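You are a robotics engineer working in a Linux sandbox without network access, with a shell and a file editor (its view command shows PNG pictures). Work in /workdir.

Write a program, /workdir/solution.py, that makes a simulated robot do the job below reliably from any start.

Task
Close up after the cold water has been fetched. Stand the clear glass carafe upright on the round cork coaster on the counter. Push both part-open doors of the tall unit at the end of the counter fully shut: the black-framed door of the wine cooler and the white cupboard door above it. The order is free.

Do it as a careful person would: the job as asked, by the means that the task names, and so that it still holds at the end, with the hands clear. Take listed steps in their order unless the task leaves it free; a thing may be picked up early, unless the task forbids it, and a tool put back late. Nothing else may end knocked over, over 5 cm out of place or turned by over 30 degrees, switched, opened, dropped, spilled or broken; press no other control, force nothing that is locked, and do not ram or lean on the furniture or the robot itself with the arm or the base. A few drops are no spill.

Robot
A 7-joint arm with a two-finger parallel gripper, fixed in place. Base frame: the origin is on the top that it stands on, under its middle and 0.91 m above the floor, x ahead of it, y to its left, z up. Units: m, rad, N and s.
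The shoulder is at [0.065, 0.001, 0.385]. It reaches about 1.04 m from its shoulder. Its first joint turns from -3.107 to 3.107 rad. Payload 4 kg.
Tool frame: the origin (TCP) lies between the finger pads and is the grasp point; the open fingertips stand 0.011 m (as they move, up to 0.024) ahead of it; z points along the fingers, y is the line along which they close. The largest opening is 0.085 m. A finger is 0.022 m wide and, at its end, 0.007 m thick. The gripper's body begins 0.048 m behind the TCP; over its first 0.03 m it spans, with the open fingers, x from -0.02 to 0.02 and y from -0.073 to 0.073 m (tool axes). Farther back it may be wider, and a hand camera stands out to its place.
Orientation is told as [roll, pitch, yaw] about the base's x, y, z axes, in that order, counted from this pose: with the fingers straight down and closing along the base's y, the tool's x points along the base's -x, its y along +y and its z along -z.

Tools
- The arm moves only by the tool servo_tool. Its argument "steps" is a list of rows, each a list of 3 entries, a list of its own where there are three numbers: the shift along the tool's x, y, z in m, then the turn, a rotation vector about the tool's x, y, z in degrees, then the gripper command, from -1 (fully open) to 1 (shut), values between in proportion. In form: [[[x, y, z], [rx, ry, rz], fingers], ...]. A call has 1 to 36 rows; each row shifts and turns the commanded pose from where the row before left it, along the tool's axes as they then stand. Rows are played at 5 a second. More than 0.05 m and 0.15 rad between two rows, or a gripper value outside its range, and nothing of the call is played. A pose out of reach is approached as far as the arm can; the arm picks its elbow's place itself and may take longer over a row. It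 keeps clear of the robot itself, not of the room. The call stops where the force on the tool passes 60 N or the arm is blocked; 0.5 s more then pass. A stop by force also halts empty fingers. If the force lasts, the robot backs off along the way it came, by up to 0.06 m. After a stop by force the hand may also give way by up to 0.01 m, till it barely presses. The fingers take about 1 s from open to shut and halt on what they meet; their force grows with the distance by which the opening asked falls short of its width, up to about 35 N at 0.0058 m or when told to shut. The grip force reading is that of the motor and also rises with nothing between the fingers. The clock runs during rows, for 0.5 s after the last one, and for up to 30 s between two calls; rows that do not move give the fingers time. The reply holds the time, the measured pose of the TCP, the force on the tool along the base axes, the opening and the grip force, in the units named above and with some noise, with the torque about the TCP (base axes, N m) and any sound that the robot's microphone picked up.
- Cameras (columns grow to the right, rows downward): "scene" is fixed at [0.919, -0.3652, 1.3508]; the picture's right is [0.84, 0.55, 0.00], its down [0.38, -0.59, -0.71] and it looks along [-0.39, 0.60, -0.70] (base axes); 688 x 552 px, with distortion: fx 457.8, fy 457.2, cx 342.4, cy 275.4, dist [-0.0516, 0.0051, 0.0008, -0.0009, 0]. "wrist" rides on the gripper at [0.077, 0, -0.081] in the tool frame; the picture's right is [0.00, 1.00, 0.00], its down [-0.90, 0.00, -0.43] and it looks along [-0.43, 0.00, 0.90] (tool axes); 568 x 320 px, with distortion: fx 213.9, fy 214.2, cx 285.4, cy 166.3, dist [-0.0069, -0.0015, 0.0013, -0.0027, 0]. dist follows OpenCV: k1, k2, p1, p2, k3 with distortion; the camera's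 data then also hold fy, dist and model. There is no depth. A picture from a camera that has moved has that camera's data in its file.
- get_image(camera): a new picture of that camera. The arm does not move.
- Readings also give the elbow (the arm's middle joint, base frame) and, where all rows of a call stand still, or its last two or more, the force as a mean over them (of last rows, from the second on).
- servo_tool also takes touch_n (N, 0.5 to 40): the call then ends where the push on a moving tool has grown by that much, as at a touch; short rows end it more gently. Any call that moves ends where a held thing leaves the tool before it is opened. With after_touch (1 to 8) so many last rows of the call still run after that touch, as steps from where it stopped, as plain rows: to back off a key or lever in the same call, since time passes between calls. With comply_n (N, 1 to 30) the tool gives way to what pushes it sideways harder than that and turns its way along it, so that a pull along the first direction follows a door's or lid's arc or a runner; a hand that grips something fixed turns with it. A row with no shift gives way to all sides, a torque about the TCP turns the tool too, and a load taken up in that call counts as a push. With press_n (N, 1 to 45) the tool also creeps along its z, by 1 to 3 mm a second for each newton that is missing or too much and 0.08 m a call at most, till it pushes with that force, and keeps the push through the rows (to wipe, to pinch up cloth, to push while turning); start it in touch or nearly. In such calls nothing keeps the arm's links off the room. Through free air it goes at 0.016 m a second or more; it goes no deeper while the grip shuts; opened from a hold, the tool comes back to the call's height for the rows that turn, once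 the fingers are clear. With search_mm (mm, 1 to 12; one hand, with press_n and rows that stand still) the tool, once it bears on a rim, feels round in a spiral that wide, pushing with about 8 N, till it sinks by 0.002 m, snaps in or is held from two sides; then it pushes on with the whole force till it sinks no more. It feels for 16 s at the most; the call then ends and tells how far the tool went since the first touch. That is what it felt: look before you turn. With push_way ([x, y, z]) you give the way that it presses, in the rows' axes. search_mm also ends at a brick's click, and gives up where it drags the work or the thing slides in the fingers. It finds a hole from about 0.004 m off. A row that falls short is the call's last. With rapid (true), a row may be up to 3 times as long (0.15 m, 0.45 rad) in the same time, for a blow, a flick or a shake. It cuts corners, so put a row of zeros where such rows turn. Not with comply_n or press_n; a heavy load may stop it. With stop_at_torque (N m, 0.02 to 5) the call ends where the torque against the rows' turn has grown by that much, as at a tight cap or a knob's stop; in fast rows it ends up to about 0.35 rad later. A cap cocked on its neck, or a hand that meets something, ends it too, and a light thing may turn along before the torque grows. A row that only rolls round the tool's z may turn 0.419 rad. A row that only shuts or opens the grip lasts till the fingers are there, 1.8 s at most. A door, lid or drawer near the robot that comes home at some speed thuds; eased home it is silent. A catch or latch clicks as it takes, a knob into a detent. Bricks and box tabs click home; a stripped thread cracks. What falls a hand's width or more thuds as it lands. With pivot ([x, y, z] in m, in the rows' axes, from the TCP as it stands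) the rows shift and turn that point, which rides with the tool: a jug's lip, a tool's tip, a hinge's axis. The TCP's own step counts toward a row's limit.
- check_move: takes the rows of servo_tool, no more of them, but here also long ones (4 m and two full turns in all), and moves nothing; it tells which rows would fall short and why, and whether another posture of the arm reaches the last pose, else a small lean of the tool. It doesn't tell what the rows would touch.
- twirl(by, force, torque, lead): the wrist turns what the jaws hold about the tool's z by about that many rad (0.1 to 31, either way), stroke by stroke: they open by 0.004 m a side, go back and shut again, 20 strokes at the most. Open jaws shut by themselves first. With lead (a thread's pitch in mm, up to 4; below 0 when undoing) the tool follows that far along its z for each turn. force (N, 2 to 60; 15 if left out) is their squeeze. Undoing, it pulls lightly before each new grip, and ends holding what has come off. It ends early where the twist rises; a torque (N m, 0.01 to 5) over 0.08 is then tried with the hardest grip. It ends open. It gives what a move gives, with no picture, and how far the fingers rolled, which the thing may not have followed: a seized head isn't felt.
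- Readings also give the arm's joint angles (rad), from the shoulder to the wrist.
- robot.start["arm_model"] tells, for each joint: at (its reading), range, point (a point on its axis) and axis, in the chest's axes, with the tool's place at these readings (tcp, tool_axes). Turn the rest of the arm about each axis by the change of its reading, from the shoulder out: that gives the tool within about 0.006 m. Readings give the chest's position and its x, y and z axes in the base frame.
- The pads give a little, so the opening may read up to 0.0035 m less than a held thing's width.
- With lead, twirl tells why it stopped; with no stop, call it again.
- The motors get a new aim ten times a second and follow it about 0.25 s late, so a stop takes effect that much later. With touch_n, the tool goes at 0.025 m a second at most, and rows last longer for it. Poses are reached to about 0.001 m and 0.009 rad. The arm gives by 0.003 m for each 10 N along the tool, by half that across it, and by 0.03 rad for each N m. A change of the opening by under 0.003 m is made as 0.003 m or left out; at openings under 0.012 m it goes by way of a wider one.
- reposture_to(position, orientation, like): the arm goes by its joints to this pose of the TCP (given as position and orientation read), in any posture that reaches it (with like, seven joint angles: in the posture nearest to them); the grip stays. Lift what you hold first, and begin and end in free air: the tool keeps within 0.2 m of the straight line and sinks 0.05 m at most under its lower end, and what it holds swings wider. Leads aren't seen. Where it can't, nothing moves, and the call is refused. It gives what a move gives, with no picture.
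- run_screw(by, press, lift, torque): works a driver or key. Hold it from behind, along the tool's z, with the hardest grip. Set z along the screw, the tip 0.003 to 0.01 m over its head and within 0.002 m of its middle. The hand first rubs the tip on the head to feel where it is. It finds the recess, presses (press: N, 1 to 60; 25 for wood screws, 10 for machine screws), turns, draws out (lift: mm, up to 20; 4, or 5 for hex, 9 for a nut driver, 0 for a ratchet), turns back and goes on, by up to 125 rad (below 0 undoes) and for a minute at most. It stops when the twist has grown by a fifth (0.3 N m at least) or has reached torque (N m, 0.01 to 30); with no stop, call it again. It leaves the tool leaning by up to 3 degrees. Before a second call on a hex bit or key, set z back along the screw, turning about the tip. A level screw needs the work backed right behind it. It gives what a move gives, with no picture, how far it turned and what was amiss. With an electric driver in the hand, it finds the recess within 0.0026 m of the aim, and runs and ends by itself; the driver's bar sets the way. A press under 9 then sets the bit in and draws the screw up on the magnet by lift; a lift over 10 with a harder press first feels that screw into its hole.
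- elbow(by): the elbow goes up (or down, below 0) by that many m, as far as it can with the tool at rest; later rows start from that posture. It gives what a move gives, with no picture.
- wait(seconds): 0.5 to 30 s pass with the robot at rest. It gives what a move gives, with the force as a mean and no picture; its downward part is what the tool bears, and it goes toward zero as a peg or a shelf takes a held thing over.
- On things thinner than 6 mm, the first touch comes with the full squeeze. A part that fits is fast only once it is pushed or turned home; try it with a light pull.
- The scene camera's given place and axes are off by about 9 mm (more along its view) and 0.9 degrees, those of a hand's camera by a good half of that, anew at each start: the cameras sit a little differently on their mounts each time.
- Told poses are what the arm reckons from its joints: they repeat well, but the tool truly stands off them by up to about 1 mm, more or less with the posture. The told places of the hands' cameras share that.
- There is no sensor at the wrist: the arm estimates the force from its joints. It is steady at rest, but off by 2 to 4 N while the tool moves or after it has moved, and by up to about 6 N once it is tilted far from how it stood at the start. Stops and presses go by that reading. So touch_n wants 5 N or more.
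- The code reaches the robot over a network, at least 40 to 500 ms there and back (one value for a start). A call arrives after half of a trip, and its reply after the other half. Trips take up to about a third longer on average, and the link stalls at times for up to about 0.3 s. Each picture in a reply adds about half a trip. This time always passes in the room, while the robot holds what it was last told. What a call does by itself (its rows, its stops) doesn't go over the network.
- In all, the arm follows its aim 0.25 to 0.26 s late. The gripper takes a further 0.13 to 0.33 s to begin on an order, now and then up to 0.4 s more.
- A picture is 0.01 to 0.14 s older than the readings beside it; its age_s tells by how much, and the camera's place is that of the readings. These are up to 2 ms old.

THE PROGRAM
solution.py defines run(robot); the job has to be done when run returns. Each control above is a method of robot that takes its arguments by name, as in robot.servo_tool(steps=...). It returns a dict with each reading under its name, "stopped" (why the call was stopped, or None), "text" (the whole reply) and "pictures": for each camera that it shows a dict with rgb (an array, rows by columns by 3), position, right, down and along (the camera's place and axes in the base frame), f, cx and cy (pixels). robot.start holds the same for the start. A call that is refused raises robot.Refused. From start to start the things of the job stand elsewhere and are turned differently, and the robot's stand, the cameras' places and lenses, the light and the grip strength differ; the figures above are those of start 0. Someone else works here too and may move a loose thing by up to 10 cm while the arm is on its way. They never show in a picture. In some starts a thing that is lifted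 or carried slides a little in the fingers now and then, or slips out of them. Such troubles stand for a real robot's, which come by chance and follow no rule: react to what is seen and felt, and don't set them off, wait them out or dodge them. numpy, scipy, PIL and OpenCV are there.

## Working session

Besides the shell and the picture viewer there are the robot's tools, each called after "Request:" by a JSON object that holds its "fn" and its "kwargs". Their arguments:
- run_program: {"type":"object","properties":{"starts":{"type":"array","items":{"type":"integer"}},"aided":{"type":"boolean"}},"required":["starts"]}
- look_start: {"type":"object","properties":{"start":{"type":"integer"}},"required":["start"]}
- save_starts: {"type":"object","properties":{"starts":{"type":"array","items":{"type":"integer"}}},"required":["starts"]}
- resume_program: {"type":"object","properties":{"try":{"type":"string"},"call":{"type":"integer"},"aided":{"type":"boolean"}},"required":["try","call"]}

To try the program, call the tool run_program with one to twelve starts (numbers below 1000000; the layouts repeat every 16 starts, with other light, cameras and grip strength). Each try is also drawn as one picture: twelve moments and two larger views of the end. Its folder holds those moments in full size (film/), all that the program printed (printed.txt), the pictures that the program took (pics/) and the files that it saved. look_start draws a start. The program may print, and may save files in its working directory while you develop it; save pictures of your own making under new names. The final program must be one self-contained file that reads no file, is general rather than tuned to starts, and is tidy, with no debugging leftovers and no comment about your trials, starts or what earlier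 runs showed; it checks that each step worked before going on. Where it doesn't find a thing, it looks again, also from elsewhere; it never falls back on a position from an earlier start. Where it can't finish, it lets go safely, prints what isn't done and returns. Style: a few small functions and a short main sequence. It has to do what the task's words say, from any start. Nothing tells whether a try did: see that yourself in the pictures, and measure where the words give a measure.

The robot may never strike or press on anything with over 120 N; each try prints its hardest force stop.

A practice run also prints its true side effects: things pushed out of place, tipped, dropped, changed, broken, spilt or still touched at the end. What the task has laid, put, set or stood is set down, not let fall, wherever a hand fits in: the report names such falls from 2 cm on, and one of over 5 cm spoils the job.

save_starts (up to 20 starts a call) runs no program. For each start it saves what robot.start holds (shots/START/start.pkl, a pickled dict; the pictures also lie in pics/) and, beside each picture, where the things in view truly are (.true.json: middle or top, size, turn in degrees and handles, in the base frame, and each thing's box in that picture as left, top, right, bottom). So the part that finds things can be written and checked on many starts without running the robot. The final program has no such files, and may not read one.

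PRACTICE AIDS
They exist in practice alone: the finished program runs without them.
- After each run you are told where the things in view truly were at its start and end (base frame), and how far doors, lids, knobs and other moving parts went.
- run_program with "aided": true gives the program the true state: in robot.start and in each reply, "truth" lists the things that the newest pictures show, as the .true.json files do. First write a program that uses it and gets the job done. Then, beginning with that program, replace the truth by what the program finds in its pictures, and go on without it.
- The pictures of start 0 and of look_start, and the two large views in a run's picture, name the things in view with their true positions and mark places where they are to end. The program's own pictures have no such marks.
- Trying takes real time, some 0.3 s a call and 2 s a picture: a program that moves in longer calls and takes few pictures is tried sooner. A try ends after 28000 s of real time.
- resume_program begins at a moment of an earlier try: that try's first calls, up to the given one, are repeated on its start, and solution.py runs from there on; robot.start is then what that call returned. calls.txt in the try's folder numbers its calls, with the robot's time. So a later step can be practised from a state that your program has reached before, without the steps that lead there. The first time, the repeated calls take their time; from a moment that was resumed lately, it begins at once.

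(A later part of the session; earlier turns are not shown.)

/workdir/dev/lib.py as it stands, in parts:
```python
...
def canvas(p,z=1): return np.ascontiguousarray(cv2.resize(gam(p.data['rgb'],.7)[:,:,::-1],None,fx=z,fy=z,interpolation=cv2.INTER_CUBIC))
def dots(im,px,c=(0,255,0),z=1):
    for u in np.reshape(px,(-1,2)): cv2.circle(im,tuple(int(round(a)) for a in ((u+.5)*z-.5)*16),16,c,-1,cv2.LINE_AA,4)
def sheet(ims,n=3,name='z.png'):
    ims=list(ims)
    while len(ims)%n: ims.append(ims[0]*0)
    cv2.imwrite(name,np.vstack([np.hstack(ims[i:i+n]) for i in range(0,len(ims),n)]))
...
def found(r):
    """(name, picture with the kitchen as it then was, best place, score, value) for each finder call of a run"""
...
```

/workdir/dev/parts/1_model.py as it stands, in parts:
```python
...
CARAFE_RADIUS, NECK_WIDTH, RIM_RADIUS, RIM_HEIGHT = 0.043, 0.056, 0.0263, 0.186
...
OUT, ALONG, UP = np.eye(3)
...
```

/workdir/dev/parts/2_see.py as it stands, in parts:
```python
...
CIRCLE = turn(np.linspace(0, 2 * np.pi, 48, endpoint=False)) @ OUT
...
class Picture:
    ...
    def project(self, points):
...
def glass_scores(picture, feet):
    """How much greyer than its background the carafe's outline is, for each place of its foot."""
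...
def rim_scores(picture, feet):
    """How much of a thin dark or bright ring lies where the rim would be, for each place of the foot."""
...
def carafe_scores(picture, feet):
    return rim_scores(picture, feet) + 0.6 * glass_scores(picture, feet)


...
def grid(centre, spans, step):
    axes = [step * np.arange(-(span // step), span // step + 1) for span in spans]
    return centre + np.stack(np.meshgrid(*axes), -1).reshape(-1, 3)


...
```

```bash
cd /workdir/dev; cat parts/3_plan.py parts/4_move.py
```

```text
# ---------------------------------------------------------------- planning

def grow(arm, tree, aims, is_free, steps):
    """Extend a tree of paths towards aims, moving the joints as the robot's servo would."""
    ends = np.array([path[-1] for path in tree])
    parents = cKDTree(ends).query(aims)[1]
    paths = [list(tree[i]) for i in parents]
    live, postures = np.arange(len(aims)), ends[parents]
    for _ in range(steps):
        jacobian = arm.pose_and_jacobian(postures)[2]
        step = arm.least_motion(jacobian, apply(jacobian, aims[live] - postures))
        size = norm(step, axis=-1)
        postures = postures + step / np.maximum(1, size / 0.06)[:, None]
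        going = (size > 0.005) & is_free(postures)
        live, postures = live[going], postures[going]
        if not len(live):
            break
        for i, posture in zip(live, postures):
            paths[i].append(posture)
    tree += [path[:end] for path, i in zip(paths, parents) for end in range(len(path), len(tree[i]), -10)]
    return paths


def free_air(arm, posture, goals, opening):
    """A test for postures on a route: well clear of everything, less so near cramped ends."""
    ends = np.vstack([posture, goals])
    near_ends, room_at_ends = cKDTree(ends), arm.clearance(ends, opening, (WORKTOP,), strain=np.inf)
    strain_at_ends = arm.strain(ends)

    def is_free(postures, slack=0.0):
        away, end = near_ends.query(postures)
        beyond = np.maximum(away - 0.6, 0)
        wanted = np.minimum(room_at_ends[end] - 0.002 + 0.025 * beyond, 0.04)
        strain = np.maximum(strain_at_ends[end] + 0.1 - beyond, 1) + slack
        room = arm.clearance(postures, opening, (WORKTOP,), strain=strain)
        return room > wanted - (0.2 + slack) * abs(wanted)

    return is_free


def retrace(arm, posture, route, is_free, slack):
    """The postures that a route's tool path leads to from this posture, if they will do."""
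    (traced,), (possible,) = arm.trace(posture[None], *arm.pose(route[None]))
    if possible and norm(traced[-1] - route[-1]) < 2 * slack ** 2 and is_free(traced, slack).all():
        return traced
    return None


def plan_route(arm, posture, goals, is_free):
    """Postures that lead to one of the goals, found by growing trees from both ends."""
    ours, theirs = [[posture]], [[goal] for goal in goals]
    for round_ in range(60):
        if round_:
            for tree in (ours, theirs):
                aims = [tree[i][-1] for i in rng.integers(len(tree), size=60)] + rng.normal(0, 0.7, (60, 7))
                aims[:20] = rng.uniform(arm.low, arm.high, (20, 7))
                grow(arm, tree, aims, is_free, 20)
            aims = np.array([ours[i][-1] for i in rng.integers(len(ours), size=40)])
            grow(arm, theirs, aims, is_free, 60)
        tails = [theirs[i] for i in rng.permutation(len(theirs))[:150]]
        heads = grow(arm, ours, np.array([tail[-1] for tail in tails]), is_free, 130)
        joined = [head + tail[::-1] for head, tail in zip(heads, tails) if norm(head[-1] - tail[-1]) < 0.2]
        for route in sorted(joined, key=len)[:12]:
            route = retrace(arm, posture, np.array(route), is_free, 0.2)
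            if route is not None:
                return route
    raise Trouble("no clear way for the arm")


def roomiest(postures, room, enough, least):
    """Those postures that have enough room, or else nearly the most."""
    if not len(room) or room.max() < least:
        raise Trouble("no room for the arm")
    return postures[room >= min(enough, 0.75 * room.max())]


def bearings(places, axes, points):
    """Where the wrist camera has these points at each tool pose, as slopes to the right and down."""
    right, down, ahead = np.moveaxis(((points - places[:, None]) @ axes - CAMERA_PLACE) @ CAMERA_AXES, -1, 0)
    return (right, down) / np.maximum(ahead, 1e-6)


def viewing_postures(arm, eye, box, count=2000):
    """Postures that put the wrist camera near eye, with most of a box above the fingers in the picture."""
    sights = rng.uniform(*box, (200, 3))
    along = np.tile(unit(unit(sights - eye).mean(0)), (3 * count, 1))
    right = unit(np.cross(along, rng.normal(size=along.shape)))
    axes = np.stack([right, np.cross(along, right), along], -1) @ turn(-0.27, OUT) @ CAMERA_AXES.T
    places = eye + rng.uniform(-0.02, 0.02, along.shape) - axes @ CAMERA_PLACE
    framed = np.count_nonzero(abs(bearings(places, axes, sights)[1] + 0.32) < 0.4, axis=1)
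    best = np.argsort(-framed)[:count]
    postures, _ = arm.postures_for(places[best], axes[best])
    return roomiest(postures, arm.clearance(postures, WIDE, (WORKTOP,)), 0.04, 0.02)


def fingertip_reach(axes, direction):
    """From the TCP to the corner of the shut fingertips that leads in a direction."""
    lead = np.tanh(5 * apply(axes.swapaxes(-1, -2), direction))
    return apply(axes, lead * (0.01, 0.007, 0) + (0, 0, 0.024))


def push_paths(door, angles, heights, first, swing):
    """Tool paths that keep the fingertips by a door's free edge while the hand swings round."""
    axes = turn(np.outer(swing, np.linspace(0, 1, len(angles)))) @ first[:, None]
    spots = door.hinge + turn(angles) @ (0, door.leaf[0][1] + 0.022, 0) + heights[:, None, None] * UP
    return spots - fingertip_reach(axes, turn(angles) @ -OUT), axes


def push_room(arm, door, angles, postures, places, axes):
    swinging = {door: angles[:, None]}
    return arm.room_along(postures, places, axes, SHUT, boxes=(WORKTOP,), angles=swinging, tips=False).min(1)


def swing_to_face(first):
    """Random turns about the vertical that leave the fingers pointing at the shut door."""
    heading = np.arctan2(first[:, 1, 2], first[:, 0, 2]) % (2 * np.pi)
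    return rng.uniform(2.5, 3.1, len(first)) - heading


def pushing_postures(arm, door, angles, count=10000):
    """Postures from which the fingertips can follow a door through those angles."""
    heading = np.pi / 2 + angles[0] + rng.uniform(-0.5, 1.2, count)
    first = turn(heading) @ turn(rng.uniform(0.6, 1.8, count), ALONG) @ turn(rng.uniform(-np.pi, np.pi, count))
    places, axes = push_paths(door, angles, rng.uniform(*door.push_heights, count), first, swing_to_face(first))
    postures, chosen = arm.postures_for(places[:, 0], first)
    room = push_room(arm, door, angles, postures, places[chosen], axes[chosen])
    return roomiest(postures, room, 0.015, 0.002)


def plan_push(arm, posture, door, angles, count=30):
    """The best tool path for pushing a door from the present posture."""
    place, tool = arm.pose(posture)
    first = np.tile(tool, (count, 1, 1))
    height = (place + fingertip_reach(tool, turn(angles[0]) @ -OUT))[2]
    places, axes = push_paths(door, angles, np.full(count, height), first, swing_to_face(first))
    room = push_room(arm, door, angles, np.tile(posture, (count, 1)), places, axes)
    if room.max() <= 0:
        raise Trouble("no room to push")
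    best = np.argmax(np.minimum(room, 0.01) - 0.005 * axes[:, -1, 0, 2])
    return places[best], axes[best]


def stroking_postures(arm, spots, foot, count=3000):
    """Postures from which the fingertips can go down through these spots, clear of the carafe."""
    heading, roll = rng.uniform(-np.pi, np.pi, (2, count))
    axes = turn(heading) @ turn(rng.uniform(0, 0.6, count), ALONG) @ turn(roll) @ FINGERS_DOWN
    places = spots - fingertip_reach(axes, -UP)[:, None]
    postures, chosen = arm.postures_for(places[:, 0], axes)
    room = arm.room_along(postures, places[chosen], axes[chosen, None], SHUT, boxes=(carafe_box(foot),), tips=False)
    return roomiest(postures, room.min(1), 0.015, 0.004)


def way_down(foot, axes):
    """Places from where the camera sees the rim down to where the pads lie on the neck."""
    facing, _, rising = np.moveaxis(axes[..., 2, None], -2, 0)
    grip = foot + (RIM_HEIGHT - 0.012 - 0.006 * rising) * UP
    back = 0.075 * np.minimum(facing, 0) ** 4 * OUT
    return np.stack([grip + height * HOVER_HEIGHT * UP + share * back
                     for height, share in ((1, 1), (0.7, 0.5), (0.4, 0), (0.2, 0), (0, 0))], -2)


def hovering_postures(arm, foot, count=3000):
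    """Postures above the carafe, the grips below them, and the room on the way between."""
    axes = turn(rng.uniform(-np.pi, np.pi, 20000)) @ turn(rng.uniform(-0.45, 1.57, 20000), ALONG) @ FINGERS_DOWN
    axes = axes[bearings(way_down(foot, axes)[:, 0], axes, foot + RIM_HEIGHT * UP)[1, :, 0] < 0.5]
    hand = np.vstack([hand_balls(AROUND_NECK), (0, 0, -0.31, 0.05)])
    balls = way_down(foot, axes)[:, -1:] + hand[:, :3] @ axes.swapaxes(1, 2)
    axes = roomiest(axes, (arm.kitchen.distance(balls) - hand[:, 3]).min(1), 0.015, 0.002)
    axes = rng.choice(axes, count)
    places = way_down(foot, axes)
    postures, chosen = arm.postures_for(places[:, 0], axes)
    traced, possible = arm.trace(postures, places[chosen], axes[chosen, None])
    room = np.where(possible, arm.clearance(traced, AROUND_NECK).min(1), -1.0)
    best = np.argsort(-room)[:min(150, np.count_nonzero(room > 0.002))]
    return traced[best, 0], traced[best, -1], room[best]


def carry_paths(arm, grips, foot, goals):
    """Random tool paths that take the upright carafe from its foot to above the goals.

    Returns places, axes and the room on the way, setting down and leaving included.
    """
    count = len(grips)
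    place, tool = arm.pose(grips)
    lifted = np.tile(foot + CARRY_HEIGHT * UP, (count, 1))
    above = goals * (1, 1, 0) + CARRY_HEIGHT * UP
    drawn = lifted + rng.uniform(0, 0.7, (count, 1)) * np.maximum(above - lifted, 0.03) * OUT
    midway = (drawn + above) / 2 + rng.normal(0, 0.03, (count, 3)) * (1, 1, 0)
    swing = rng.normal(0, 0.9, count)
    corners = [np.c_[spot, share * swing] for spot, share in
               ((lifted, 0), (drawn, 0), (midway, 0.5), (above, 1), (goals, 1), (goals + HOVER_HEIGHT * UP, 1))]
    legs = [np.linspace(a, b, n + 1, axis=1)[:, 1:] for a, b, n in zip(corners, corners[1:], (8, 8, 8, 1, 3))]
    path = np.concatenate([corners[0][:, None]] + legs, 1)
    places, axes = path[..., :3] + (place - foot)[:, None], turn(path[..., 3]) @ tool[:, None]
    traced, possible = arm.trace(grips, places, axes)
    glass = arm.kitchen.room_for_carafe(path[:, :-4, :3])
    widening = 0.002 * np.arange(glass.shape[1])
    wanted = np.minimum(glass[:, :1] + np.maximum(widening - widening[8], 0), glass[:, -1:] + widening[::-1])
    possible &= (glass > np.minimum(wanted, 0.015) - 0.001).all(1)
    room = np.where(possible[:, None], arm.clearance(traced, AROUND_NECK), -1.0)
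    return places[:, :-4], axes[:, :-4], room


def standing_place(kitchen):
    """The place nearest to the coaster's middle where the carafe has room to stand."""
    places = grid(kitchen.coaster, (0.12, 0.12, 0), 0.001)
    places = places[kitchen.room_for_carafe(places) > 0.002]
    return places[kitchen.from_coaster(places).argmin()]


def free_spots(coaster, count):
    """Random places on the open part of the counter, beside the coaster."""
    spots = rng.uniform((-0.28, -0.16, 0), (-0.08, -0.08, 0), (2000, 3))
    away = norm(spots - coaster, axis=1)
    return rng.choice(spots[away >= min(0.11, away.max())], count)


def goal_choices(coaster, count):
    """Where to take the carafe: onto the coaster, or else to where it can be gripped anew."""
    return np.tile(coaster, (count, 1)), free_spots(coaster, count)


def gripping_postures(arm, foot, coaster, count=1200):
    """Postures above the carafe from which it can be gripped and carried."""
    hovers, grips, room = hovering_postures(arm, foot)
    if not len(room):
        raise Trouble("no room to grip the carafe")
    tries = np.arange(count) % len(room)
    for goals in goal_choices(coaster, count):
        carried = np.full(len(room), -1.0)
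        np.maximum.at(carried, tries, carry_paths(arm, grips[tries], foot, goals)[2].min(1))
        carried = np.minimum(room, carried)
        if carried.max() > min(0.008, 0.7 * room.max()):
            break
    return roomiest(hovers, carried, 0.02, 0.002)


def plan_carry(arm, grip, foot, coaster, count=400):
    """The best tool path for the carafe from a grip."""
    needed = min(0.005, 0.6 * arm.clearance(grip, AROUND_NECK, strain=np.inf))
    for goals in goal_choices(coaster, count):
        places, axes, room = carry_paths(arm, np.tile(grip, (count, 1)), foot, goals)
        effort = norm(np.diff(places, axis=1), axis=2).sum(1) + 0.1 * norm(axes[:, -1] - axes[:, 0], axis=(1, 2))
        room = np.minimum(room, 0.025)
        best = np.argmax(3 * room.min(1) + room.mean(1) - 0.01 * effort)
        if room[best].min() > needed:
            return places[best], axes[best]
    raise Trouble("no clear way for the carafe")


# ---------------------------------------------------------------- moving

def rows_through(place, tool, places, axes, opening, stride):
    """Servo rows from one pose through further poses, with a pause at each sharp corner."""
    rows, last = [], np.zeros(6)
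    fingers = 1 - 2 * opening / WIDE
    for next_place, next_tool in zip(places, axes):
        spin = Rotation.from_matrix(tool.T @ next_tool).as_rotvec()
        heading = unit(np.r_[next_place - place, 0.3 * tool @ spin])
        if rows and heading @ last < 0.7:
            rows.append([[0, 0, 0], [0, 0, 0], fingers])
        parts = int(max(norm(next_place - place), norm(spin) / 3) / stride) + 1
        for share in np.arange(parts) / parts:
            shift = (next_place - place) @ tool @ Rotation.from_rotvec(share * spin).as_matrix()
            rows.append([(shift / parts).tolist(), np.degrees(spin / parts).tolist(), fingers])
        place, tool, last = next_place, next_tool, heading
    return rows


class Worker:
    """The robot with its latest readings and what it knows of the kitchen."""

    def __init__(self, robot):
        self.robot, self.reading, self.opening = robot, robot.start, WIDE
        self.drawn = 0.0                            # how far it has slid the coaster
        self.kitchen = Kitchen()
        self.arm = Arm(robot.start, self.kitchen)

    def posture(self):
        return np.array(self.reading["joint angles"])

    def pose(self):
        origin, axes = self.kitchen.base()
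        tool = Rotation.from_euler("xyz", self.reading["orientation"]).as_matrix() @ FINGERS_DOWN
        return origin + axes @ self.reading["position"], axes @ tool

    def has_neck(self):
        return abs(self.reading["finger_gap"] - NECK_WIDTH) < 0.004

    def follow(self, places, axes, stride=0.045, **options):
        """Take the tool through poses; tells whether it got there without being stopped."""
        axes = np.broadcast_to(axes, (len(places), 3, 3))
        rows = rows_through(*self.pose(), places, axes, self.opening, stride)
        for i in range(0, len(rows), 36):
            self.reading = self.robot.servo_tool(steps=rows[i:i + 36], **options)
            if self.reading["stopped"]:
                return False
        place, tool = self.pose()
        return norm(place - places[-1]) < 0.008 and norm(tool - axes[-1]) < 0.08

    def shift(self, by, stride=0.015, **options):
        place, tool = self.pose()
        return self.follow([place + by], tool, stride, **options)

    def set_fingers(self, opening):
        self.opening = opening
        self.reading = self.robot.servo_tool(steps=[[[0, 0, 0], [0, 0, 0], 1 - 2 * opening / WIDE]] * 4)

    def go(self, goals):
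        """Go through free air to one of these postures, planning anew if the arm strays."""
        for _ in range(8):
            is_free = free_air(self.arm, self.posture(), goals, self.opening)
            route = plan_route(self.arm, self.posture(), goals, is_free)
            while route is not None:
                arrived = self.follow(*self.arm.pose(route[:10]))
                if self.reading["stopped"]:
                    raise Trouble("the arm was stopped on its way")
                if not arrived:
                    break
                if len(route) <= 10:
                    return
                route = retrace(self.arm, self.posture(), route[10:], is_free, 0.35)
        raise Trouble("the arm does not keep to its route")

    def look(self, camera="wrist"):
        data = self.robot.get_image(camera=camera)["pictures"][camera]
        return Picture(self.kitchen, camera, data, self.reading["finger_gap"])

    def look_from(self, postures):
        """Take a picture from one of these postures, and refine the fit of the room with it."""
        self.go(postures)
        self.kitchen.pictures.append(self.look())
        fit_kitchen(self.kitchen, (12, 6, 3))
        return self.kitchen.pictures[-1]

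    def views(self, box, eyes):
        """Pictures of a box from one place after another, leaving out those that cannot be reached."""
        for eye in eyes:
            try:
                yield self.look_from(viewing_postures(self.arm, eye, box))
            except Trouble:
                continue
```

```bash
cd /workdir/dev; cat parts/5_steps.py; echo ------; cat tail_spy.py; echo ------; cat ed.py; echo -----; cat notes.py; echo -----; cat lib.py
```

```text
# ---------------------------------------------------------------- the steps

COUNTER_VIEWS = (((-0.42, -0.28, 0), (0, -0.04, 0.12)),     # what to look at, and from where
                 ((0.07, -0.12, 0.48), (0.1, -0.24, 0.42), (-0.1, -0.11, 0.45)))
DOOR_VIEWS = (((0.1, 0.05, 0.5), (0.35, 0.3, 0.8)),
              ((0.15, -0.2, 0.55), (0.1, -0.22, 0.95), (0.12, -0.3, 0.8)))


def get_bearings(worker):
    """Measure where the robot stands, first without moving and then from above the counter."""
    worker.kitchen.pictures = [worker.look("scene"), worker.look()]
    if locate_stand(worker.kitchen) < 90:
        place, tool = worker.pose()
        worker.follow([place], tool @ turn(0.3), 0.02, touch_n=8)
        raise Trouble("the edges of the furniture are not seen")
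    if not any(worker.views(*COUNTER_VIEWS)):
        raise Trouble("no clear way to look at the counter")


def measure_doors(worker):
    """Measure both doors; only the white one stands out well enough for the scene camera."""
    kitchen = worker.kitchen
    find_door(kitchen.pictures[0], DOORS[1])
    for picture in worker.views(*DOOR_VIEWS):
        for door in DOORS:
            find_door(picture, door)
        if len(kitchen.angles) == len(DOORS):
            return
    raise Trouble("it is not seen how far the doors are open")


def press_home(worker, door):
    """Press a door, harder if need be; tells whether it stops the fingertips where it is shut."""
    for force in (12, 25, 40):
        worker.shift(-0.035 * OUT, 0.002, touch_n=force)
        place, tool = worker.pose()
        gap = (place + fingertip_reach(tool, -OUT) - door.hinge) @ OUT
        if gap < 0.005:
            break
    return abs(gap) < 0.008


def shut_door(worker, door):
    """Push a door round its arc with the fingertips, press it home and draw back."""
    kitchen, arm = worker.kitchen, worker.arm
    if len(kitchen.angles) < len(DOORS):
        measure_doors(worker)
    angles = np.linspace(kitchen.angles[door] + 0.1, 0.03, 20)
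    worker.set_fingers(SHUT)
    worker.go(pushing_postures(arm, door, angles))
    places, axes = plan_push(arm, worker.posture(), door, angles)
    shut = worker.follow(places, axes, 0.012) and press_home(worker, door)
    here = norm(places - worker.pose()[0], axis=1).argmin()
    worker.follow(places[here::-1][:5], axes[here::-1][:5], 0.02)
    if not shut:
        raise Trouble("the door does not go home")
    kitchen.angles[door] = 0.0


def survey(worker):
    """Find the carafe's foot and the coaster; a coaster that the carafe has covered stays unseen."""
    kitchen, foot = worker.kitchen, None
    for picture in worker.views(*COUNTER_VIEWS):
        seen = find_carafe(picture)
        foot = foot if seen is None else seen
        coaster = None if foot is None else find_coaster(picture, foot)
        if coaster is not None:
            kitchen.coaster = coaster
            return foot
    if foot is None:
        raise Trouble("the carafe is not seen")
    if kitchen.from_coaster(foot) > CARAFE_RADIUS + COASTER_RADIUS:
        raise Trouble("the coaster is not seen")
    return foot


def draw_coaster(worker, foot, goal):
    """Slide the coaster a little way out from under the robot's stand with the fingertips."""
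    coaster = worker.kitchen.coaster
    by = unit(goal - coaster) * min(norm(goal - coaster), 0.046 - worker.drawn)
    if norm(by) < 0.003:
        raise Trouble("the carafe has no room on the coaster")
    edge = coaster + 0.028 * unit(by)
    spots = edge + np.array([by + 0.23 * UP, by + 0.13 * UP, by + 0.03 * UP, 0.012 * UP, 0 * UP, by])
    worker.set_fingers(SHUT)
    worker.go(stroking_postures(worker.arm, spots, foot))
    tool = worker.pose()[1]
    places = spots - fingertip_reach(tool, -UP)
    if worker.follow(places[:4], tool, 0.015):
        worker.shift(-0.02 * UP, 0.002, touch_n=6)
        worker.shift(by, 0.003, press_n=8, push_way=(-UP @ tool).tolist())
        worker.drawn += norm(by)
    worker.follow(places[2::-1], tool, 0.015)


def hover(worker, foot, goal):
    """Bring the open hand above the carafe, with a clear way down; returns the carafe's foot."""
    arm = worker.arm
    worker.set_fingers(AROUND_NECK)
    for _ in range(3):
        expected, foot = foot, pinpoint_carafe(worker.look_from(gripping_postures(arm, foot, goal)), foot)
        tool = worker.pose()[1]
        room = arm.room_along(worker.posture()[None], way_down(foot, tool)[None], tool, AROUND_NECK)
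        if norm(foot - expected) < 0.02 and room.min() > 0.002:
            return foot
    raise Trouble("no clear way down to the carafe")


def grip(worker, foot):
    """Go down round the neck, with a last look from just above it, and close the fingers."""
    tool = worker.pose()[1]
    if not worker.follow(way_down(foot, tool)[:3], tool, 0.01, touch_n=10):
        raise Trouble("the hand was stopped above the carafe")
    expected, foot = foot, pinpoint_carafe(worker.look(), foot)
    if norm(foot - expected) > 0.012:
        raise Trouble("the carafe is not where it was seen")
    if not worker.follow(way_down(foot, tool)[2:], tool, 0.01, touch_n=10):
        raise Trouble("the hand was stopped at the carafe")
    worker.set_fingers(ON_NECK)
    if not worker.has_neck():
        raise Trouble("the fingers missed the carafe's neck")
    return foot


def carry(worker, foot, goal):
    """Carry the carafe just above the counter, in short legs, feeling for its weight after each."""
    places, axes = plan_carry(worker.arm, worker.posture(), foot, goal)
    from_coaster = worker.kitchen.from_coaster(places - worker.pose()[0] + foot)
    places += np.outer(np.interp(from_coaster, (0.105, 0.13), (COASTER_HEIGHT, 0)), UP)
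    legs = np.r_[-1, np.cumsum(norm(np.diff(places, axis=0), axis=1)) // 0.025]
    unloaded = worker.reading["contact_force"][2]
    for leg in np.unique(legs):
        if not worker.follow(places[legs == leg], axes[legs == leg], 0.008):
            raise Trouble("the carrying was cut short")
        if not worker.has_neck() or worker.reading["contact_force"][2] > unloaded - 2:
            raise Trouble("the carafe slipped")


def let_go(worker):
    """Lower whatever is held until it stands, open the fingers and lift the hand clear."""
    if worker.has_neck():
        worker.shift(-0.028 * UP, 0.002, touch_n=8)
    worker.set_fingers(AROUND_NECK)
    worker.shift((RIM_HEIGHT + HOVER_HEIGHT - 0.01 - worker.pose()[0][2]) * UP)


def stand_carafe(worker):
    """Move the carafe until it is seen standing on the coaster."""
    kitchen = worker.kitchen
    for _ in range(6):
        foot = survey(worker)
        goal = standing_place(kitchen)
        if kitchen.from_coaster(goal) > CENTRED:
            draw_coaster(worker, foot, goal)
        elif norm(foot - goal) > CENTRED:
            foot = hover(worker, foot, goal)
            try:
                carry(worker, grip(worker, foot), goal)
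            finally:
                let_go(worker)
        else:
            return
    raise Trouble("the carafe does not come to stand on the coaster")


def attempt(worker, what, step, tries=4):
    """Do a step, anew if it runs into trouble; tells whether it is done."""
    for _ in range(tries):
        try:
            step(worker)
            return True
        except (Trouble, worker.robot.Refused) as trouble:
            reason = trouble
    print(f"Not done: {what} ({reason}).")
    return False


def run(robot):
    worker = Worker(robot)
    if attempt(worker, "the doors and the carafe", get_bearings):
        for door in DOORS:
            attempt(worker, f"shutting the {door.name}", partial(shut_door, door=door))
        attempt(worker, "standing the carafe on the coaster", stand_carafe, tries=8)
------


import pickle, time
np.set_printoptions(precision=3, suppress=True)
class Spy:
    def __init__(s,r): s.r=r;s.start=r.start;s.Refused=r.Refused;s.log=[];s.tags=[''];s.notes=[];s.clock=0
    def __getattr__(s,n):
        def f(**k):
            o=getattr(s.r,n)(**k);s.log.append((s.tags[-1],n,k,o));s.clock=o.get('clock',s.clock);return o
        return f
real_run=run
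def run(robot):
    spy=Spy(robot);G=globals();W=[]
    def note(*a): spy.notes.append((len(spy.log),spy.clock,W[0].kitchen.values() if W else None)+a)
    def wrap(name,tag=True):
        f=G[name]
        def g(*a,**k):
            if tag: spy.tags.append(name);W[:]=[a[0]]
            try:
                o=f(*a,**k);note(name,dict(a[0].kitchen.angles).get(a[1]) if name=='find_door' else o);return o
            except Exception as e:
                if not hasattr(e,'told'): e.told=1;note('TROUBLE',name+': '+str(e));print('!',name,e)
                raise
            finally:
                if tag: spy.tags.pop()
        G[name]=g
    for n in 'get_bearings measure_doors press_home shut_door survey draw_coaster hover grip carry let_go stand_carafe'.split(): wrap(n)
    for n in 'locate_stand find_door find_carafe find_coaster pinpoint_carafe standing_place'.split(): wrap(n,False)
    bp=best_place
    def best(scores_of,places,least,**k):
        p=bp(scores_of,places,-9,**k);s=scores_of(p[None])[0];note('score',(p,s));return p if s>least else None
    G['best_place']=best
    pr=plan_route
    def route(*a):
        t=time.process_time();r=pr(*a);note('route',(len(r),time.process_time()-t));return r
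    G['plan_route']=route
    if 'hook' in G: G['hook'](G,spy)
    try: real_run(spy)
    finally: print('clock',spy.clock,'cpu %.0f'%time.process_time());pickle.dump((spy.start,spy.log),open('log.pkl','wb'));pickle.dump(spy.notes,open('notes.pkl','wb'))
------
def sub(f,a,b):
    s=open(f).read();assert s.count(a)==1,(f,a,s.count(a));open(f,'w').write(s.replace(a,b))
def between(f,a,b,new):
    s=open(f).read();i=s.index(a);j=s.index(b,i) if b else len(s);open(f,'w').write(s[:i]+new+s[j:])
def add(f,t): open(f,'a').write(t)
M,S,P,V,T=('/workdir/dev/parts/%s.py'%n for n in('1_model','2_see','3_plan','4_move','5_steps'))
-----
from lib import *
import os
for r in sorted(sum([glob.glob('../runs/'+a+('*' if 'start' not in a else '')) for a in sys.argv[1:]],[])):
    if not os.path.exists(r+'/notes.pkl'): continue
    s=int(r.split('start')[1]);st,log=pickle.load(open(r+'/log.pkl','rb'));N=pickle.load(open(r+'/notes.pkl','rb'));tr=true_stand(s);T=dict(load(s%16)[1]);j=0;o=[];rd=st
    mm=lambda v:str(np.int32(np.round(1000*np.asarray(v)))).replace('  ',' ').replace('[ ','[')
    for i,clock,v,name,val in N:
        for _,_,_,x in log[j:i]:
            T.update({t['name']:t for t in x.get('truth',[])})
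            if 'position' in x: rd=x
        j=i;k=Kitchen();k.adopt(v);org,A=k.base();f=lambda n,h:org+A@T[n]['centre']+h*UP
        if name=='score': p,sc=val
        elif name=='route' and (val[0]>200 or val[1]>8): o.append('r%d'%val[0]+('(%.0fs)'%val[1] if val[1]>4 else ''))
        elif name in('find_carafe','pinpoint_carafe'): o.append('%s%s%.2f%s'%('C' if name[0]=='f' else 'P',mm(p-f('soda carafe',-.093) if 'truth' in st else p[:2]),sc,'?' if val is None else ''))
        elif name=='find_coaster': o.append('o%s%.2f%s'%(mm((p-f('cork coaster',.003)*('truth' in st))[:2]) if val is not None else '',sc,'?' if val is None else ''))
        elif name=='find_door': o.append('d-' if val is None else 'd%.1f'%np.degrees(val))
        elif name=='locate_stand': o.append('n%d'%val)
        elif name=='get_bearings': o.append('st'+mm(wrap(k.stand-tr)))
        elif name=='press_home':
            X=A@Rotation.from_euler('xyz',rd['orientation']).as_matrix()@FINGERS_DOWN;q=org+A@rd['position']+fingertip_reach(X,-OUT);o.append('home%s%s'%(mm((q-DOORS[int(q[2]>.7)].hinge)[0]),'' if val else '?'))
        elif name=='TROUBLE': o.append('<<%s>>'%val)
        elif name in('let_go','draw_coaster'): o.append(name)
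    k=Kitchen();k.stand=tr;k.angles={DOORS[0]:0,DOORS[1]:0};arm=Arm(st,k)
    c=[(arm.clearance(np.array(x['joint angles']),x['finger_gap'],strain=99,tips=t not in('press_home','draw_coaster','shut_door')),t) for t,_,_,x in log if 'position' in x]
    print(r[8:],'L%d'%(s%16),*o,'|','minroom %.3f %s'%min(c),'t%.0f'%clock)
-----
import sys,time,pickle,glob
from common import load,room as room_,gam
exec(''.join(open(f).read() for f in sorted(glob.glob('/workdir/dev/parts/*.py'))))
np.set_printoptions(precision=3,suppress=True,linewidth=200)
O=np.array([.15,.457,0])
def true_stand(s):
    R,t,a=room_(load(s%16)[1]);return np.r_[(R.T@-t-O)[:2],-a]
def wrap(d): d=np.array(d);d[...,2]=(d[...,2]+np.pi)%(2*np.pi)-np.pi;return d
def run_pics(run,k):
    """Pictures of a logged run, with .tag, .foot, .co (truth in room frame), .reading"""
    s=int(run.split('start')[1]);st,log=pickle.load(open(run+'/log.pkl','rb'));tr=true_stand(s);T=dict(load(s%16)[1]);out=[];r=st
    for i,(tag,n,kw,o) in enumerate([('start','',{},st)]+log):
        if 'position' in o: r=o
        T.update({t['name']:t for t in o.get('truth',[])})
        for c,d in o.get('pictures',{}).items():
            p=Picture(k,c,d,r['finger_gap']);p.tag=tag;p.reading=r;p.i=i;p.s=s;p.T=dict(T)
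            f=lambda n:turn(tr[2])@T[n]['centre']+tr*(1,1,0)
            p.foot=f('soda carafe')-.093*UP;p.co=f('cork coaster')*(1,1,0)+.007*UP;p.tilt=T['soda carafe']['tilt']
            p.angles=[T[n]['now'] for n in('wine cooler door','high cupboard door')];out.append(p)
    return out
def canvas(p,z=1): return np.ascontiguousarray(cv2.resize(gam(p.data['rgb'],.7)[:,:,::-1],None,fx=z,fy=z,interpolation=cv2.INTER_CUBIC))
def dots(im,px,c=(0,255,0),z=1):
    for u in np.reshape(px,(-1,2)): cv2.circle(im,tuple(int(round(a)) for a in ((u+.5)*z-.5)*16),16,c,-1,cv2.LINE_AA,4)
def sheet(ims,n=3,name='z.png'):
    ims=list(ims)
    while len(ims)%n: ims.append(ims[0]*0)
    cv2.imwrite(name,np.vstack([np.hstack(ims[i:i+n]) for i in range(0,len(ims),n)]))
def plot(curves,w=568,h=320,lo=-1,hi=1):
    im=np.full((h,w,3),255,'u1');y=lambda c:(hi-np.asarray(c))/(hi-lo)*(h-1);cv2.line(im,(0,int(y(0))),(w,int(y(0))),(180,180,180));cv2.rectangle(im,(0,0),(w-1,h-1),(0,0,0))
    for c,col in zip(curves,[(0,0,255),(0,160,0),(255,0,0),(200,0,200),(0,0,0),(0,160,200)]):
        cv2.polylines(im,[np.int32(np.c_[np.linspace(0,w-1,len(c)),y(c)])],False,col,1,cv2.LINE_AA)
    return im
def all_runs():
    for r,v in pickle.load(open('/workdir/dev/fits.pkl','rb')).items():
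        k=Kitchen();k.adopt(v);P=run_pics(r,k);tr=true_stand(P[0].s);o,A=k.base()
        for p in P:
            p.run=r[8:];p.foot,p.co=(o+A@turn(-tr[2])@(q-tr*(1,1,0)) for q in(p.foot,p.co))
        yield k,P
def counter_view(p):
    e,X=p.frame();return p.camera=='wrist' and p.tag[:4] in('view','end') and X[2,2]<-.3 and e[2]<.53
def crop(p,pt,r=50,z=3,marks=()):
    u=p.project(pt);M=np.float32([[z,0,(r-u[0])*z],[0,z,(r-u[1])*z]]);im=cv2.warpAffine(canvas(p),M,(2*r*z,2*r*z),flags=cv2.INTER_CUBIC)
    for m,c in zip(marks,[(0,255,0),(0,0,255),(255,255,0)]): dots(im,np.reshape(m,(-1,2))*z+M[:,2],c)
    cv2.putText(im,'%s %s'%(p.run,p.tag),(3,12),0,.4,(0,255,0),1);return im
def found(r):
    """(name, picture with the kitchen as it then was, best place, score, value) for each finder call of a run"""
    r='/workdir/runs/'+r;st,log=pickle.load(open(r+'/log.pkl','rb'));N=pickle.load(open(r+'/notes.pkl','rb'));co=np.full(3,np.inf);foot=None
    for i,clock,v,name,val in N:
        if name=='score': pl,sc=val
        if name in('find_carafe','pinpoint_carafe','find_coaster'):
            k=Kitchen();k.adopt(v);k.angles={d:0 for d in DOORS};k.coaster=co
            gap=[x['finger_gap'] for *_,x in log[:i] if 'finger_gap' in x][-1];d=[x for _,n,_,x in log[:i] if n=='get_image'][-1]
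            p=Picture(k,'wrist',d['pictures']['wrist'],gap);p.run=r[14:];p.tag=name[-7:]+' %.2f'%sc;p.i=i
            if val is not None:
                if name=='find_coaster': co=val
                else: foot=val
            p.foot=foot;yield name,p,pl,sc,val
def all_pics():
    for d in pickle.load(open('/workdir/dev/pics.pkl','rb')):
        k=Kitchen();k.adopt(d['v']);k.angles={x:0 for x in DOORS};k.coaster=d['co'];p=Picture(k,'wrist',d['data'],d['gap']);p.run,p.tag,p.foot,p.co=d['run'],d['kind'],d['foot'],d['co'];yield p
def chunks(f,G): return np.concatenate([f(g) for g in np.array_split(G,len(G)//2000+1)],-1)
```

```bash
cd /workdir/dev; export OMP_NUM_THREADS=1; python notes.py 017 018; cat mkpics.py; cat t_fin.py; cat rep.py; ls ../runs | tail -20
```

```text
017_start12 L12 n204 st[2 0 -4] d24.9 d34.6 d24.9 home4 home3 C[-292 -146]0.82 o[-48 -198]0.61 r346(21s) draw_coaster C[-287 -147]0.78 o[-48 -156]0.70 P[-290 -148]1.02 P[-290 -148]0.81 let_go C[-46 -145]0.93 o0.24? C[-46 -145]1.02 o0.24? r341(5s) C[-46 -145]1.11 o0.20? | minroom 0.008 grip t669
017_start2 L2 n188 st[1 -1 4] d24.6 d33.9 d24.6 home-1 home-1 C[-443 -113]0.92 o[-126 -122]0.68 r261(4s) P[-440 -111]0.68 P[-440 -108]0.80 let_go C[-129 -126]0.99 o0.31? C[-129 -127]1.05 o0.23? C[-151 -135]0.48? o0.28? | minroom 0.002 carry t322
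017_start3 L3 n206 st[2 -1 4] d25.2 d33.8 d25.2 home0 home-1 C[-402 -101]1.01 o[-61 -262]0.62 P[-400 -100]0.60 P[-400 -100]0.69 let_go C[-256 -146]0.84 o[-63 -261]0.72 P[-255 -144]0.94 P[-254 -143]0.92 let_go C[-70 -263]0.62 o0.18? C[-64 -260]0.70 o0.12? C[-64 -259]1.05 o0.12? | minroom 0.005 carry t344
017_start4 L4 n139 st[1 0 2] d24.6 d33.9 d24.6 home1 home1 C[-229 -51]0.91 o[-80 -182]0.85 P[-229 -49]0.83 P[-229 -51]1.08 let_go C[-80 -178]1.11 o0.29? C[-81 -178]1.08 o0.38? C[-80 -177]1.19 o0.11? | minroom 0.010 press_home t335
017_start5 L5 n199 st[1 0 1] d24.7 d34.3 d24.7 home1 home1 C[-325 -46]0.67 o[-124 -196]0.55 r210 P[-327 -46]0.80 P[-327 -46]0.90 let_go C[-123 -194]0.93 o0.18? C[-124 -194]0.97 o0.16? C[-123 -194]0.88 o0.20? | minroom 0.009 press_home t344
017_start6 L6 n196 st[0 -1 1] d24.7 d34.1 d24.7 home0 home0 C[-416 -75]0.95 o[-111 -124]0.61 P[-415 -77]0.80 P[-413 -76]0.80 P[-414 -76]0.85 let_go C[-110 -122]1.47 o0.25? C[-110 -122]1.23 o0.28? C[-110 -122]1.15 o0.32? | minroom 0.008 press_home t376
017_start8 L8 n171 st[2 1 6] d24.8 d33.3 d24.8 home-1 home-1 C[-296 -218]0.91 o[-36 -112]0.73 P[-290 -216]1.00 P[-314 -224]0.59 <<grip: the carafe is not where it was seen>> let_go C[-294 -218]0.76 o[-36 -112]0.74 r228 P[-295 -218]1.01 P[-292 -218]1.03 let_go C[-272 -141]0.92 o[-37 -112]0.77 P[-272 -141]1.44 P[-272 -141]1.31 let_go C[-37 -113]1.03 o0.26? C[-37 -113]1.05 o0.21? C[-38 -113]1.23 o0.25? | minroom 0.011 press_home t506
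018_start105 L9 n179 st[-1 0 -1] d24.6 d33.9 d24.6 home0 home-2 C[-142 -188]0.80 o[-36 -235]0.69 P[-140 -188]1.17 P[-139 -188]1.24 <<carry: the carafe slipped>> let_go C[-129 -190]0.83 o[-36 -235]0.62 P[-128 -190]1.19 P[-128 -190]1.13 let_go C[-36 -234]0.72 o0.16? C[-33 -233]1.02 o0.25? C[-36 -234]1.10 o0.29? | minroom 0.010 shut_door t280
018_start106 L10 n209 st[0 -1 1] d24.5 d34.3 d24.5 home0 home0 C[-243 -211]0.86 o[-71 -214]0.67 P[-245 -209]1.14 P[-244 -209]1.17 let_go C[-73 -212]1.20 o0.14? C[-73 -212]1.46 o0.30? C[-72 -212]1.32 o0.18? | minroom 0.011 shut_door t246
018_start107 L11 n173 st[0 0 -2] d26.4 d34.4 d26.4 home1 home2 C[-279 -176]0.72 o[-72 -174]0.81 P[-269 -175]1.26 P[-268 -175]1.08 let_go C[-73 -173]1.03 o0.20? C[-73 -174]1.33 o0.20? C[-74 -173]1.10 o0.19? | minroom 0.010 press_home t239
018_start109 L13 n189 st[3 -1 7] d24.8 d33.6 d24.8 home-1 home-1 C[-319 -78]0.70 o[-143 -192]0.63 <<pinpoint_carafe: the carafe is not where it was seen>> C[-319 -79]0.79 o[-142 -193]0.64 <<pinpoint_carafe: the carafe is not where it was seen>> C[-318 -78]0.74 o[-142 -192]0.59 <<pinpoint_carafe: the carafe is not where it was seen>> C[-318 -79]0.70 o[-145 -191]0.72 r43(10s) P[-314 -77]0.69 <<pinpoint_carafe: the carafe is not where it was seen>> let_go C[-319 -79]0.75 o[-142 -192]0.61 <<pinpoint_carafe: the carafe is not where it was seen>> C[-318 -78]0.75 o[-147 -191]0.69 <<pinpoint_carafe: the carafe is not where it was seen>> C[-319 -78]0.78 o[-144 -192]0.61 P[-315 -76]0.56 <<pinpoint_carafe: the carafe is not where it was seen>> let_go C[-318 -78]0.75 o[-142 -192]0.65 <<pinpoint_carafe: the carafe is not where it was seen>> | minroom 0.011 press_home t565
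018_start110 L14 n143 st[1 1 2] d24.9 d34.1 d24.9 home0 home0 C[-294 -192]0.82 o[-83 -187]0.85 P[-306 -193]0.90 P[-304 -192]0.97 P[-305 -193]0.90 let_go C[-80 -185]1.31 o0.20? C[-82 -185]1.44 o0.43? C[-81 -185]1.40 o0.14? | minroom 0.010 press_home t304
018_start111 L15 n142 st[-1 -1 2] d24.8 d34.0 d24.8 home-1 home-1 C[-294 -126]0.70 o[-67 -166]0.69 P[-293 -127]1.28 P[-293 -127]1.29 let_go C[-69 -166]1.12 o0.29? C[-69 -167]1.25 o0.31? C[-69 -166]1.25 o0.29? | minroom 0.011 shut_door t198
018_start112 L0 n146 st[-2 -2 -1] d24.8 d34.9 d24.8 home0 home0 C[-182 -162]0.98 o[-147 -87]0.69 P[-181 -163]1.30 P[-181 -162]1.10 let_go C[-148 -83]1.20 o0.27? C[-149 -86]0.97 o0.22? C[-148 -84]1.34 o0.32? | minroom 0.009 press_home t282
018_start113 L1 n209 st[0 -2 -5] d24.5 d35.4 d24.5 home3 home2 C[-318 -146]0.72 o[-128 -211]0.58 P[-308 -143]0.74 P[-309 -145]0.89 let_go C[-126 -209]1.24 o0.17? C[-124 -210]1.05 o0.32? C[-125 -209]1.09 o0.29? | minroom 0.008 press_home t298
from lib import *
import re,os
# all wrist pictures with the true carafe/coaster places, in each run's fitted frame
out=[]
def keep(p,kind,foot,co): out.append(dict(run=p.run,kind=kind,v=p.kitchen.values(),data=p.data,gap=p.opening,foot=foot,co=co))
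for k,P in all_runs():
    n=0
    for p in P:
        if p.camera!='wrist' or p.tilt>2: continue
        n+=p.tag=='down'
        if counter_view(p) and p.tag!='view1': keep(p,'end' if norm(p.foot-p.co)<.02 else 'view',p.foot,p.co)
        elif p.tag=='hover' or (p.tag=='down' and n%2) or (p.tag=='left' and p.run!='009_start1'): keep(p,'close',p.foot,p.co)
for r in sorted(glob.glob('../runs/*/notes.pkl')):
    L=list(found(r[8:-10]));C=[(p.i,pl,sc) for n,p,pl,sc,v in L if n!='find_coaster'];co=None
    st,log=pickle.load(open(r[:-9]+'log.pkl','rb'));ep=np.cumsum([t=='carry' for t,*_ in log])
    for j,(n,p,pl,sc,v) in enumerate(L):
        if n=='find_coaster': continue
        same=[(a,b) for i,a,b in C if ep[i-1]==ep[p.i-1]];foot=max(same,key=lambda a:a[1])[0]
        if j+1<len(L) and L[j+1][0]=='find_coaster' and L[j+1][3]>.45: co=L[j+1][2]
        if co is not None: keep(p,'close' if n[0]=='p' else 'end' if norm(foot-co)<.02 else 'view',foot,co)
pickle.dump(out,open('pics.pkl','wb'));print(len(out))
import lib
from lib import *
from itertools import islice
bp=best_place
def best(f,places,least,**k):
    places=keep(places);p=bp(f,places,-9,**k);return p,f(p[None])[0]
lib.best_place=best;R={}
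for p in islice(all_pics(),int(sys.argv[1]),None,2):
    o=[]
    if p.tag=='close':
        keep=lambda G:G;q,s=pinpoint_carafe(p,p.foot+rng.uniform(-.005,.005,3))
        keep=lambda G:G[norm(G-p.foot,axis=1)>.03];r=pinpoint_carafe(p,p.foot+.08*rng.choice(CIRCLE))[1];o.append((1000*norm((q-p.foot)[:2]),s,r))
    else:
        for f,t in((find_carafe,p.foot),(partial(find_coaster,foot=p.foot),p.co)):
            keep=lambda G:G[norm(G-t,axis=1)<.03];q,s=f(p);keep=lambda G:G[norm(G-t,axis=1)>.03];o.append((1000*norm((q-t)[:2]),s,f(p)[1]))
    R.setdefault(p.tag,[]).append((p.run,o))
pickle.dump(R,open('r%s.pkl'%sys.argv[1],'wb'))
import pickle,numpy as np
np.set_printoptions(precision=2,suppress=True,linewidth=220)
A,B=(pickle.load(open('r%d.pkl'%i,'rb')) for i in(0,1))
for t in A:
    R=np.array([o for _,o in A[t]+B[t]]);print(t,len(R))
    for j in range(R.shape[1]): print('   err',np.percentile(R[:,j,0],[50,80,90,100]),'peak',np.percentile(R[:,j,1],[0,20,50]),'rival',np.percentile(R[:,j,2],[50,100]),'margin',np.percentile(R[:,j,1]-R[:,j,2],[0,20,50]))
015_start73
016_start0
016_start1
016_start12
016_start7
017_start12
017_start2
017_start3
017_start4
017_start5
017_start6
017_start8
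018_start105
018_start106
018_start107
018_start109
018_start110
018_start111
018_start112
018_start113
```

```bash
cd /workdir/dev; export OMP_NUM_THREADS=1; rm -f z.png; cat > t1.py <<'E'
from lib import *
ims=[]
for n,p,pl,sc,v in found('017_start8'):
    if n=='pinpoint_carafe' and len(ims)<4:
        t=np.array([-.292,-.217,0]);G=grid(t,(.006,.006,.008),.001);s=carafe_scores(p,G);q=G[s.argmax()]
        print(pl,sc,carafe_scores(p,pl[None]),q,s.max(),rim_scores(p,np.array([pl,q])),glass_scores(p,np.array([pl,q])))
        im=canvas(p,1.5);dots(im,p.project(pl+RIM_HEIGHT*UP+RIM_RADIUS*CIRCLE),(0,0,255),1.5);dots(im,p.project(q+RIM_HEIGHT*UP+RIM_RADIUS*CIRCLE[::2]),(0,255,0),1.5);ims.append(im)
sheet(ims,2)
E
python t1.py
```

```text
[-0.29  -0.216  0.003] 1.0033643 [1.098] [-0.291 -0.217 -0.008] 1.1346032469503342 [0.548 0.585] [0.917 0.917]
[-0.314 -0.224 -0.002] 0.5892759 [0.451] [-0.291 -0.216  0.   ] 0.8786638426780701 [0.074 0.616] [0.629 0.438]
[-0.295 -0.218 -0.004] 1.014909 [1.017] [-0.292 -0.219 -0.001] 1.0262515685775062 [0.531 0.544] [0.809 0.804]
[-0.292 -0.218  0.001] 1.0309542 [0.999] [-0.293 -0.218  0.   ] 0.9965101408958434 [0.558 0.549] [0.736 0.746]
```

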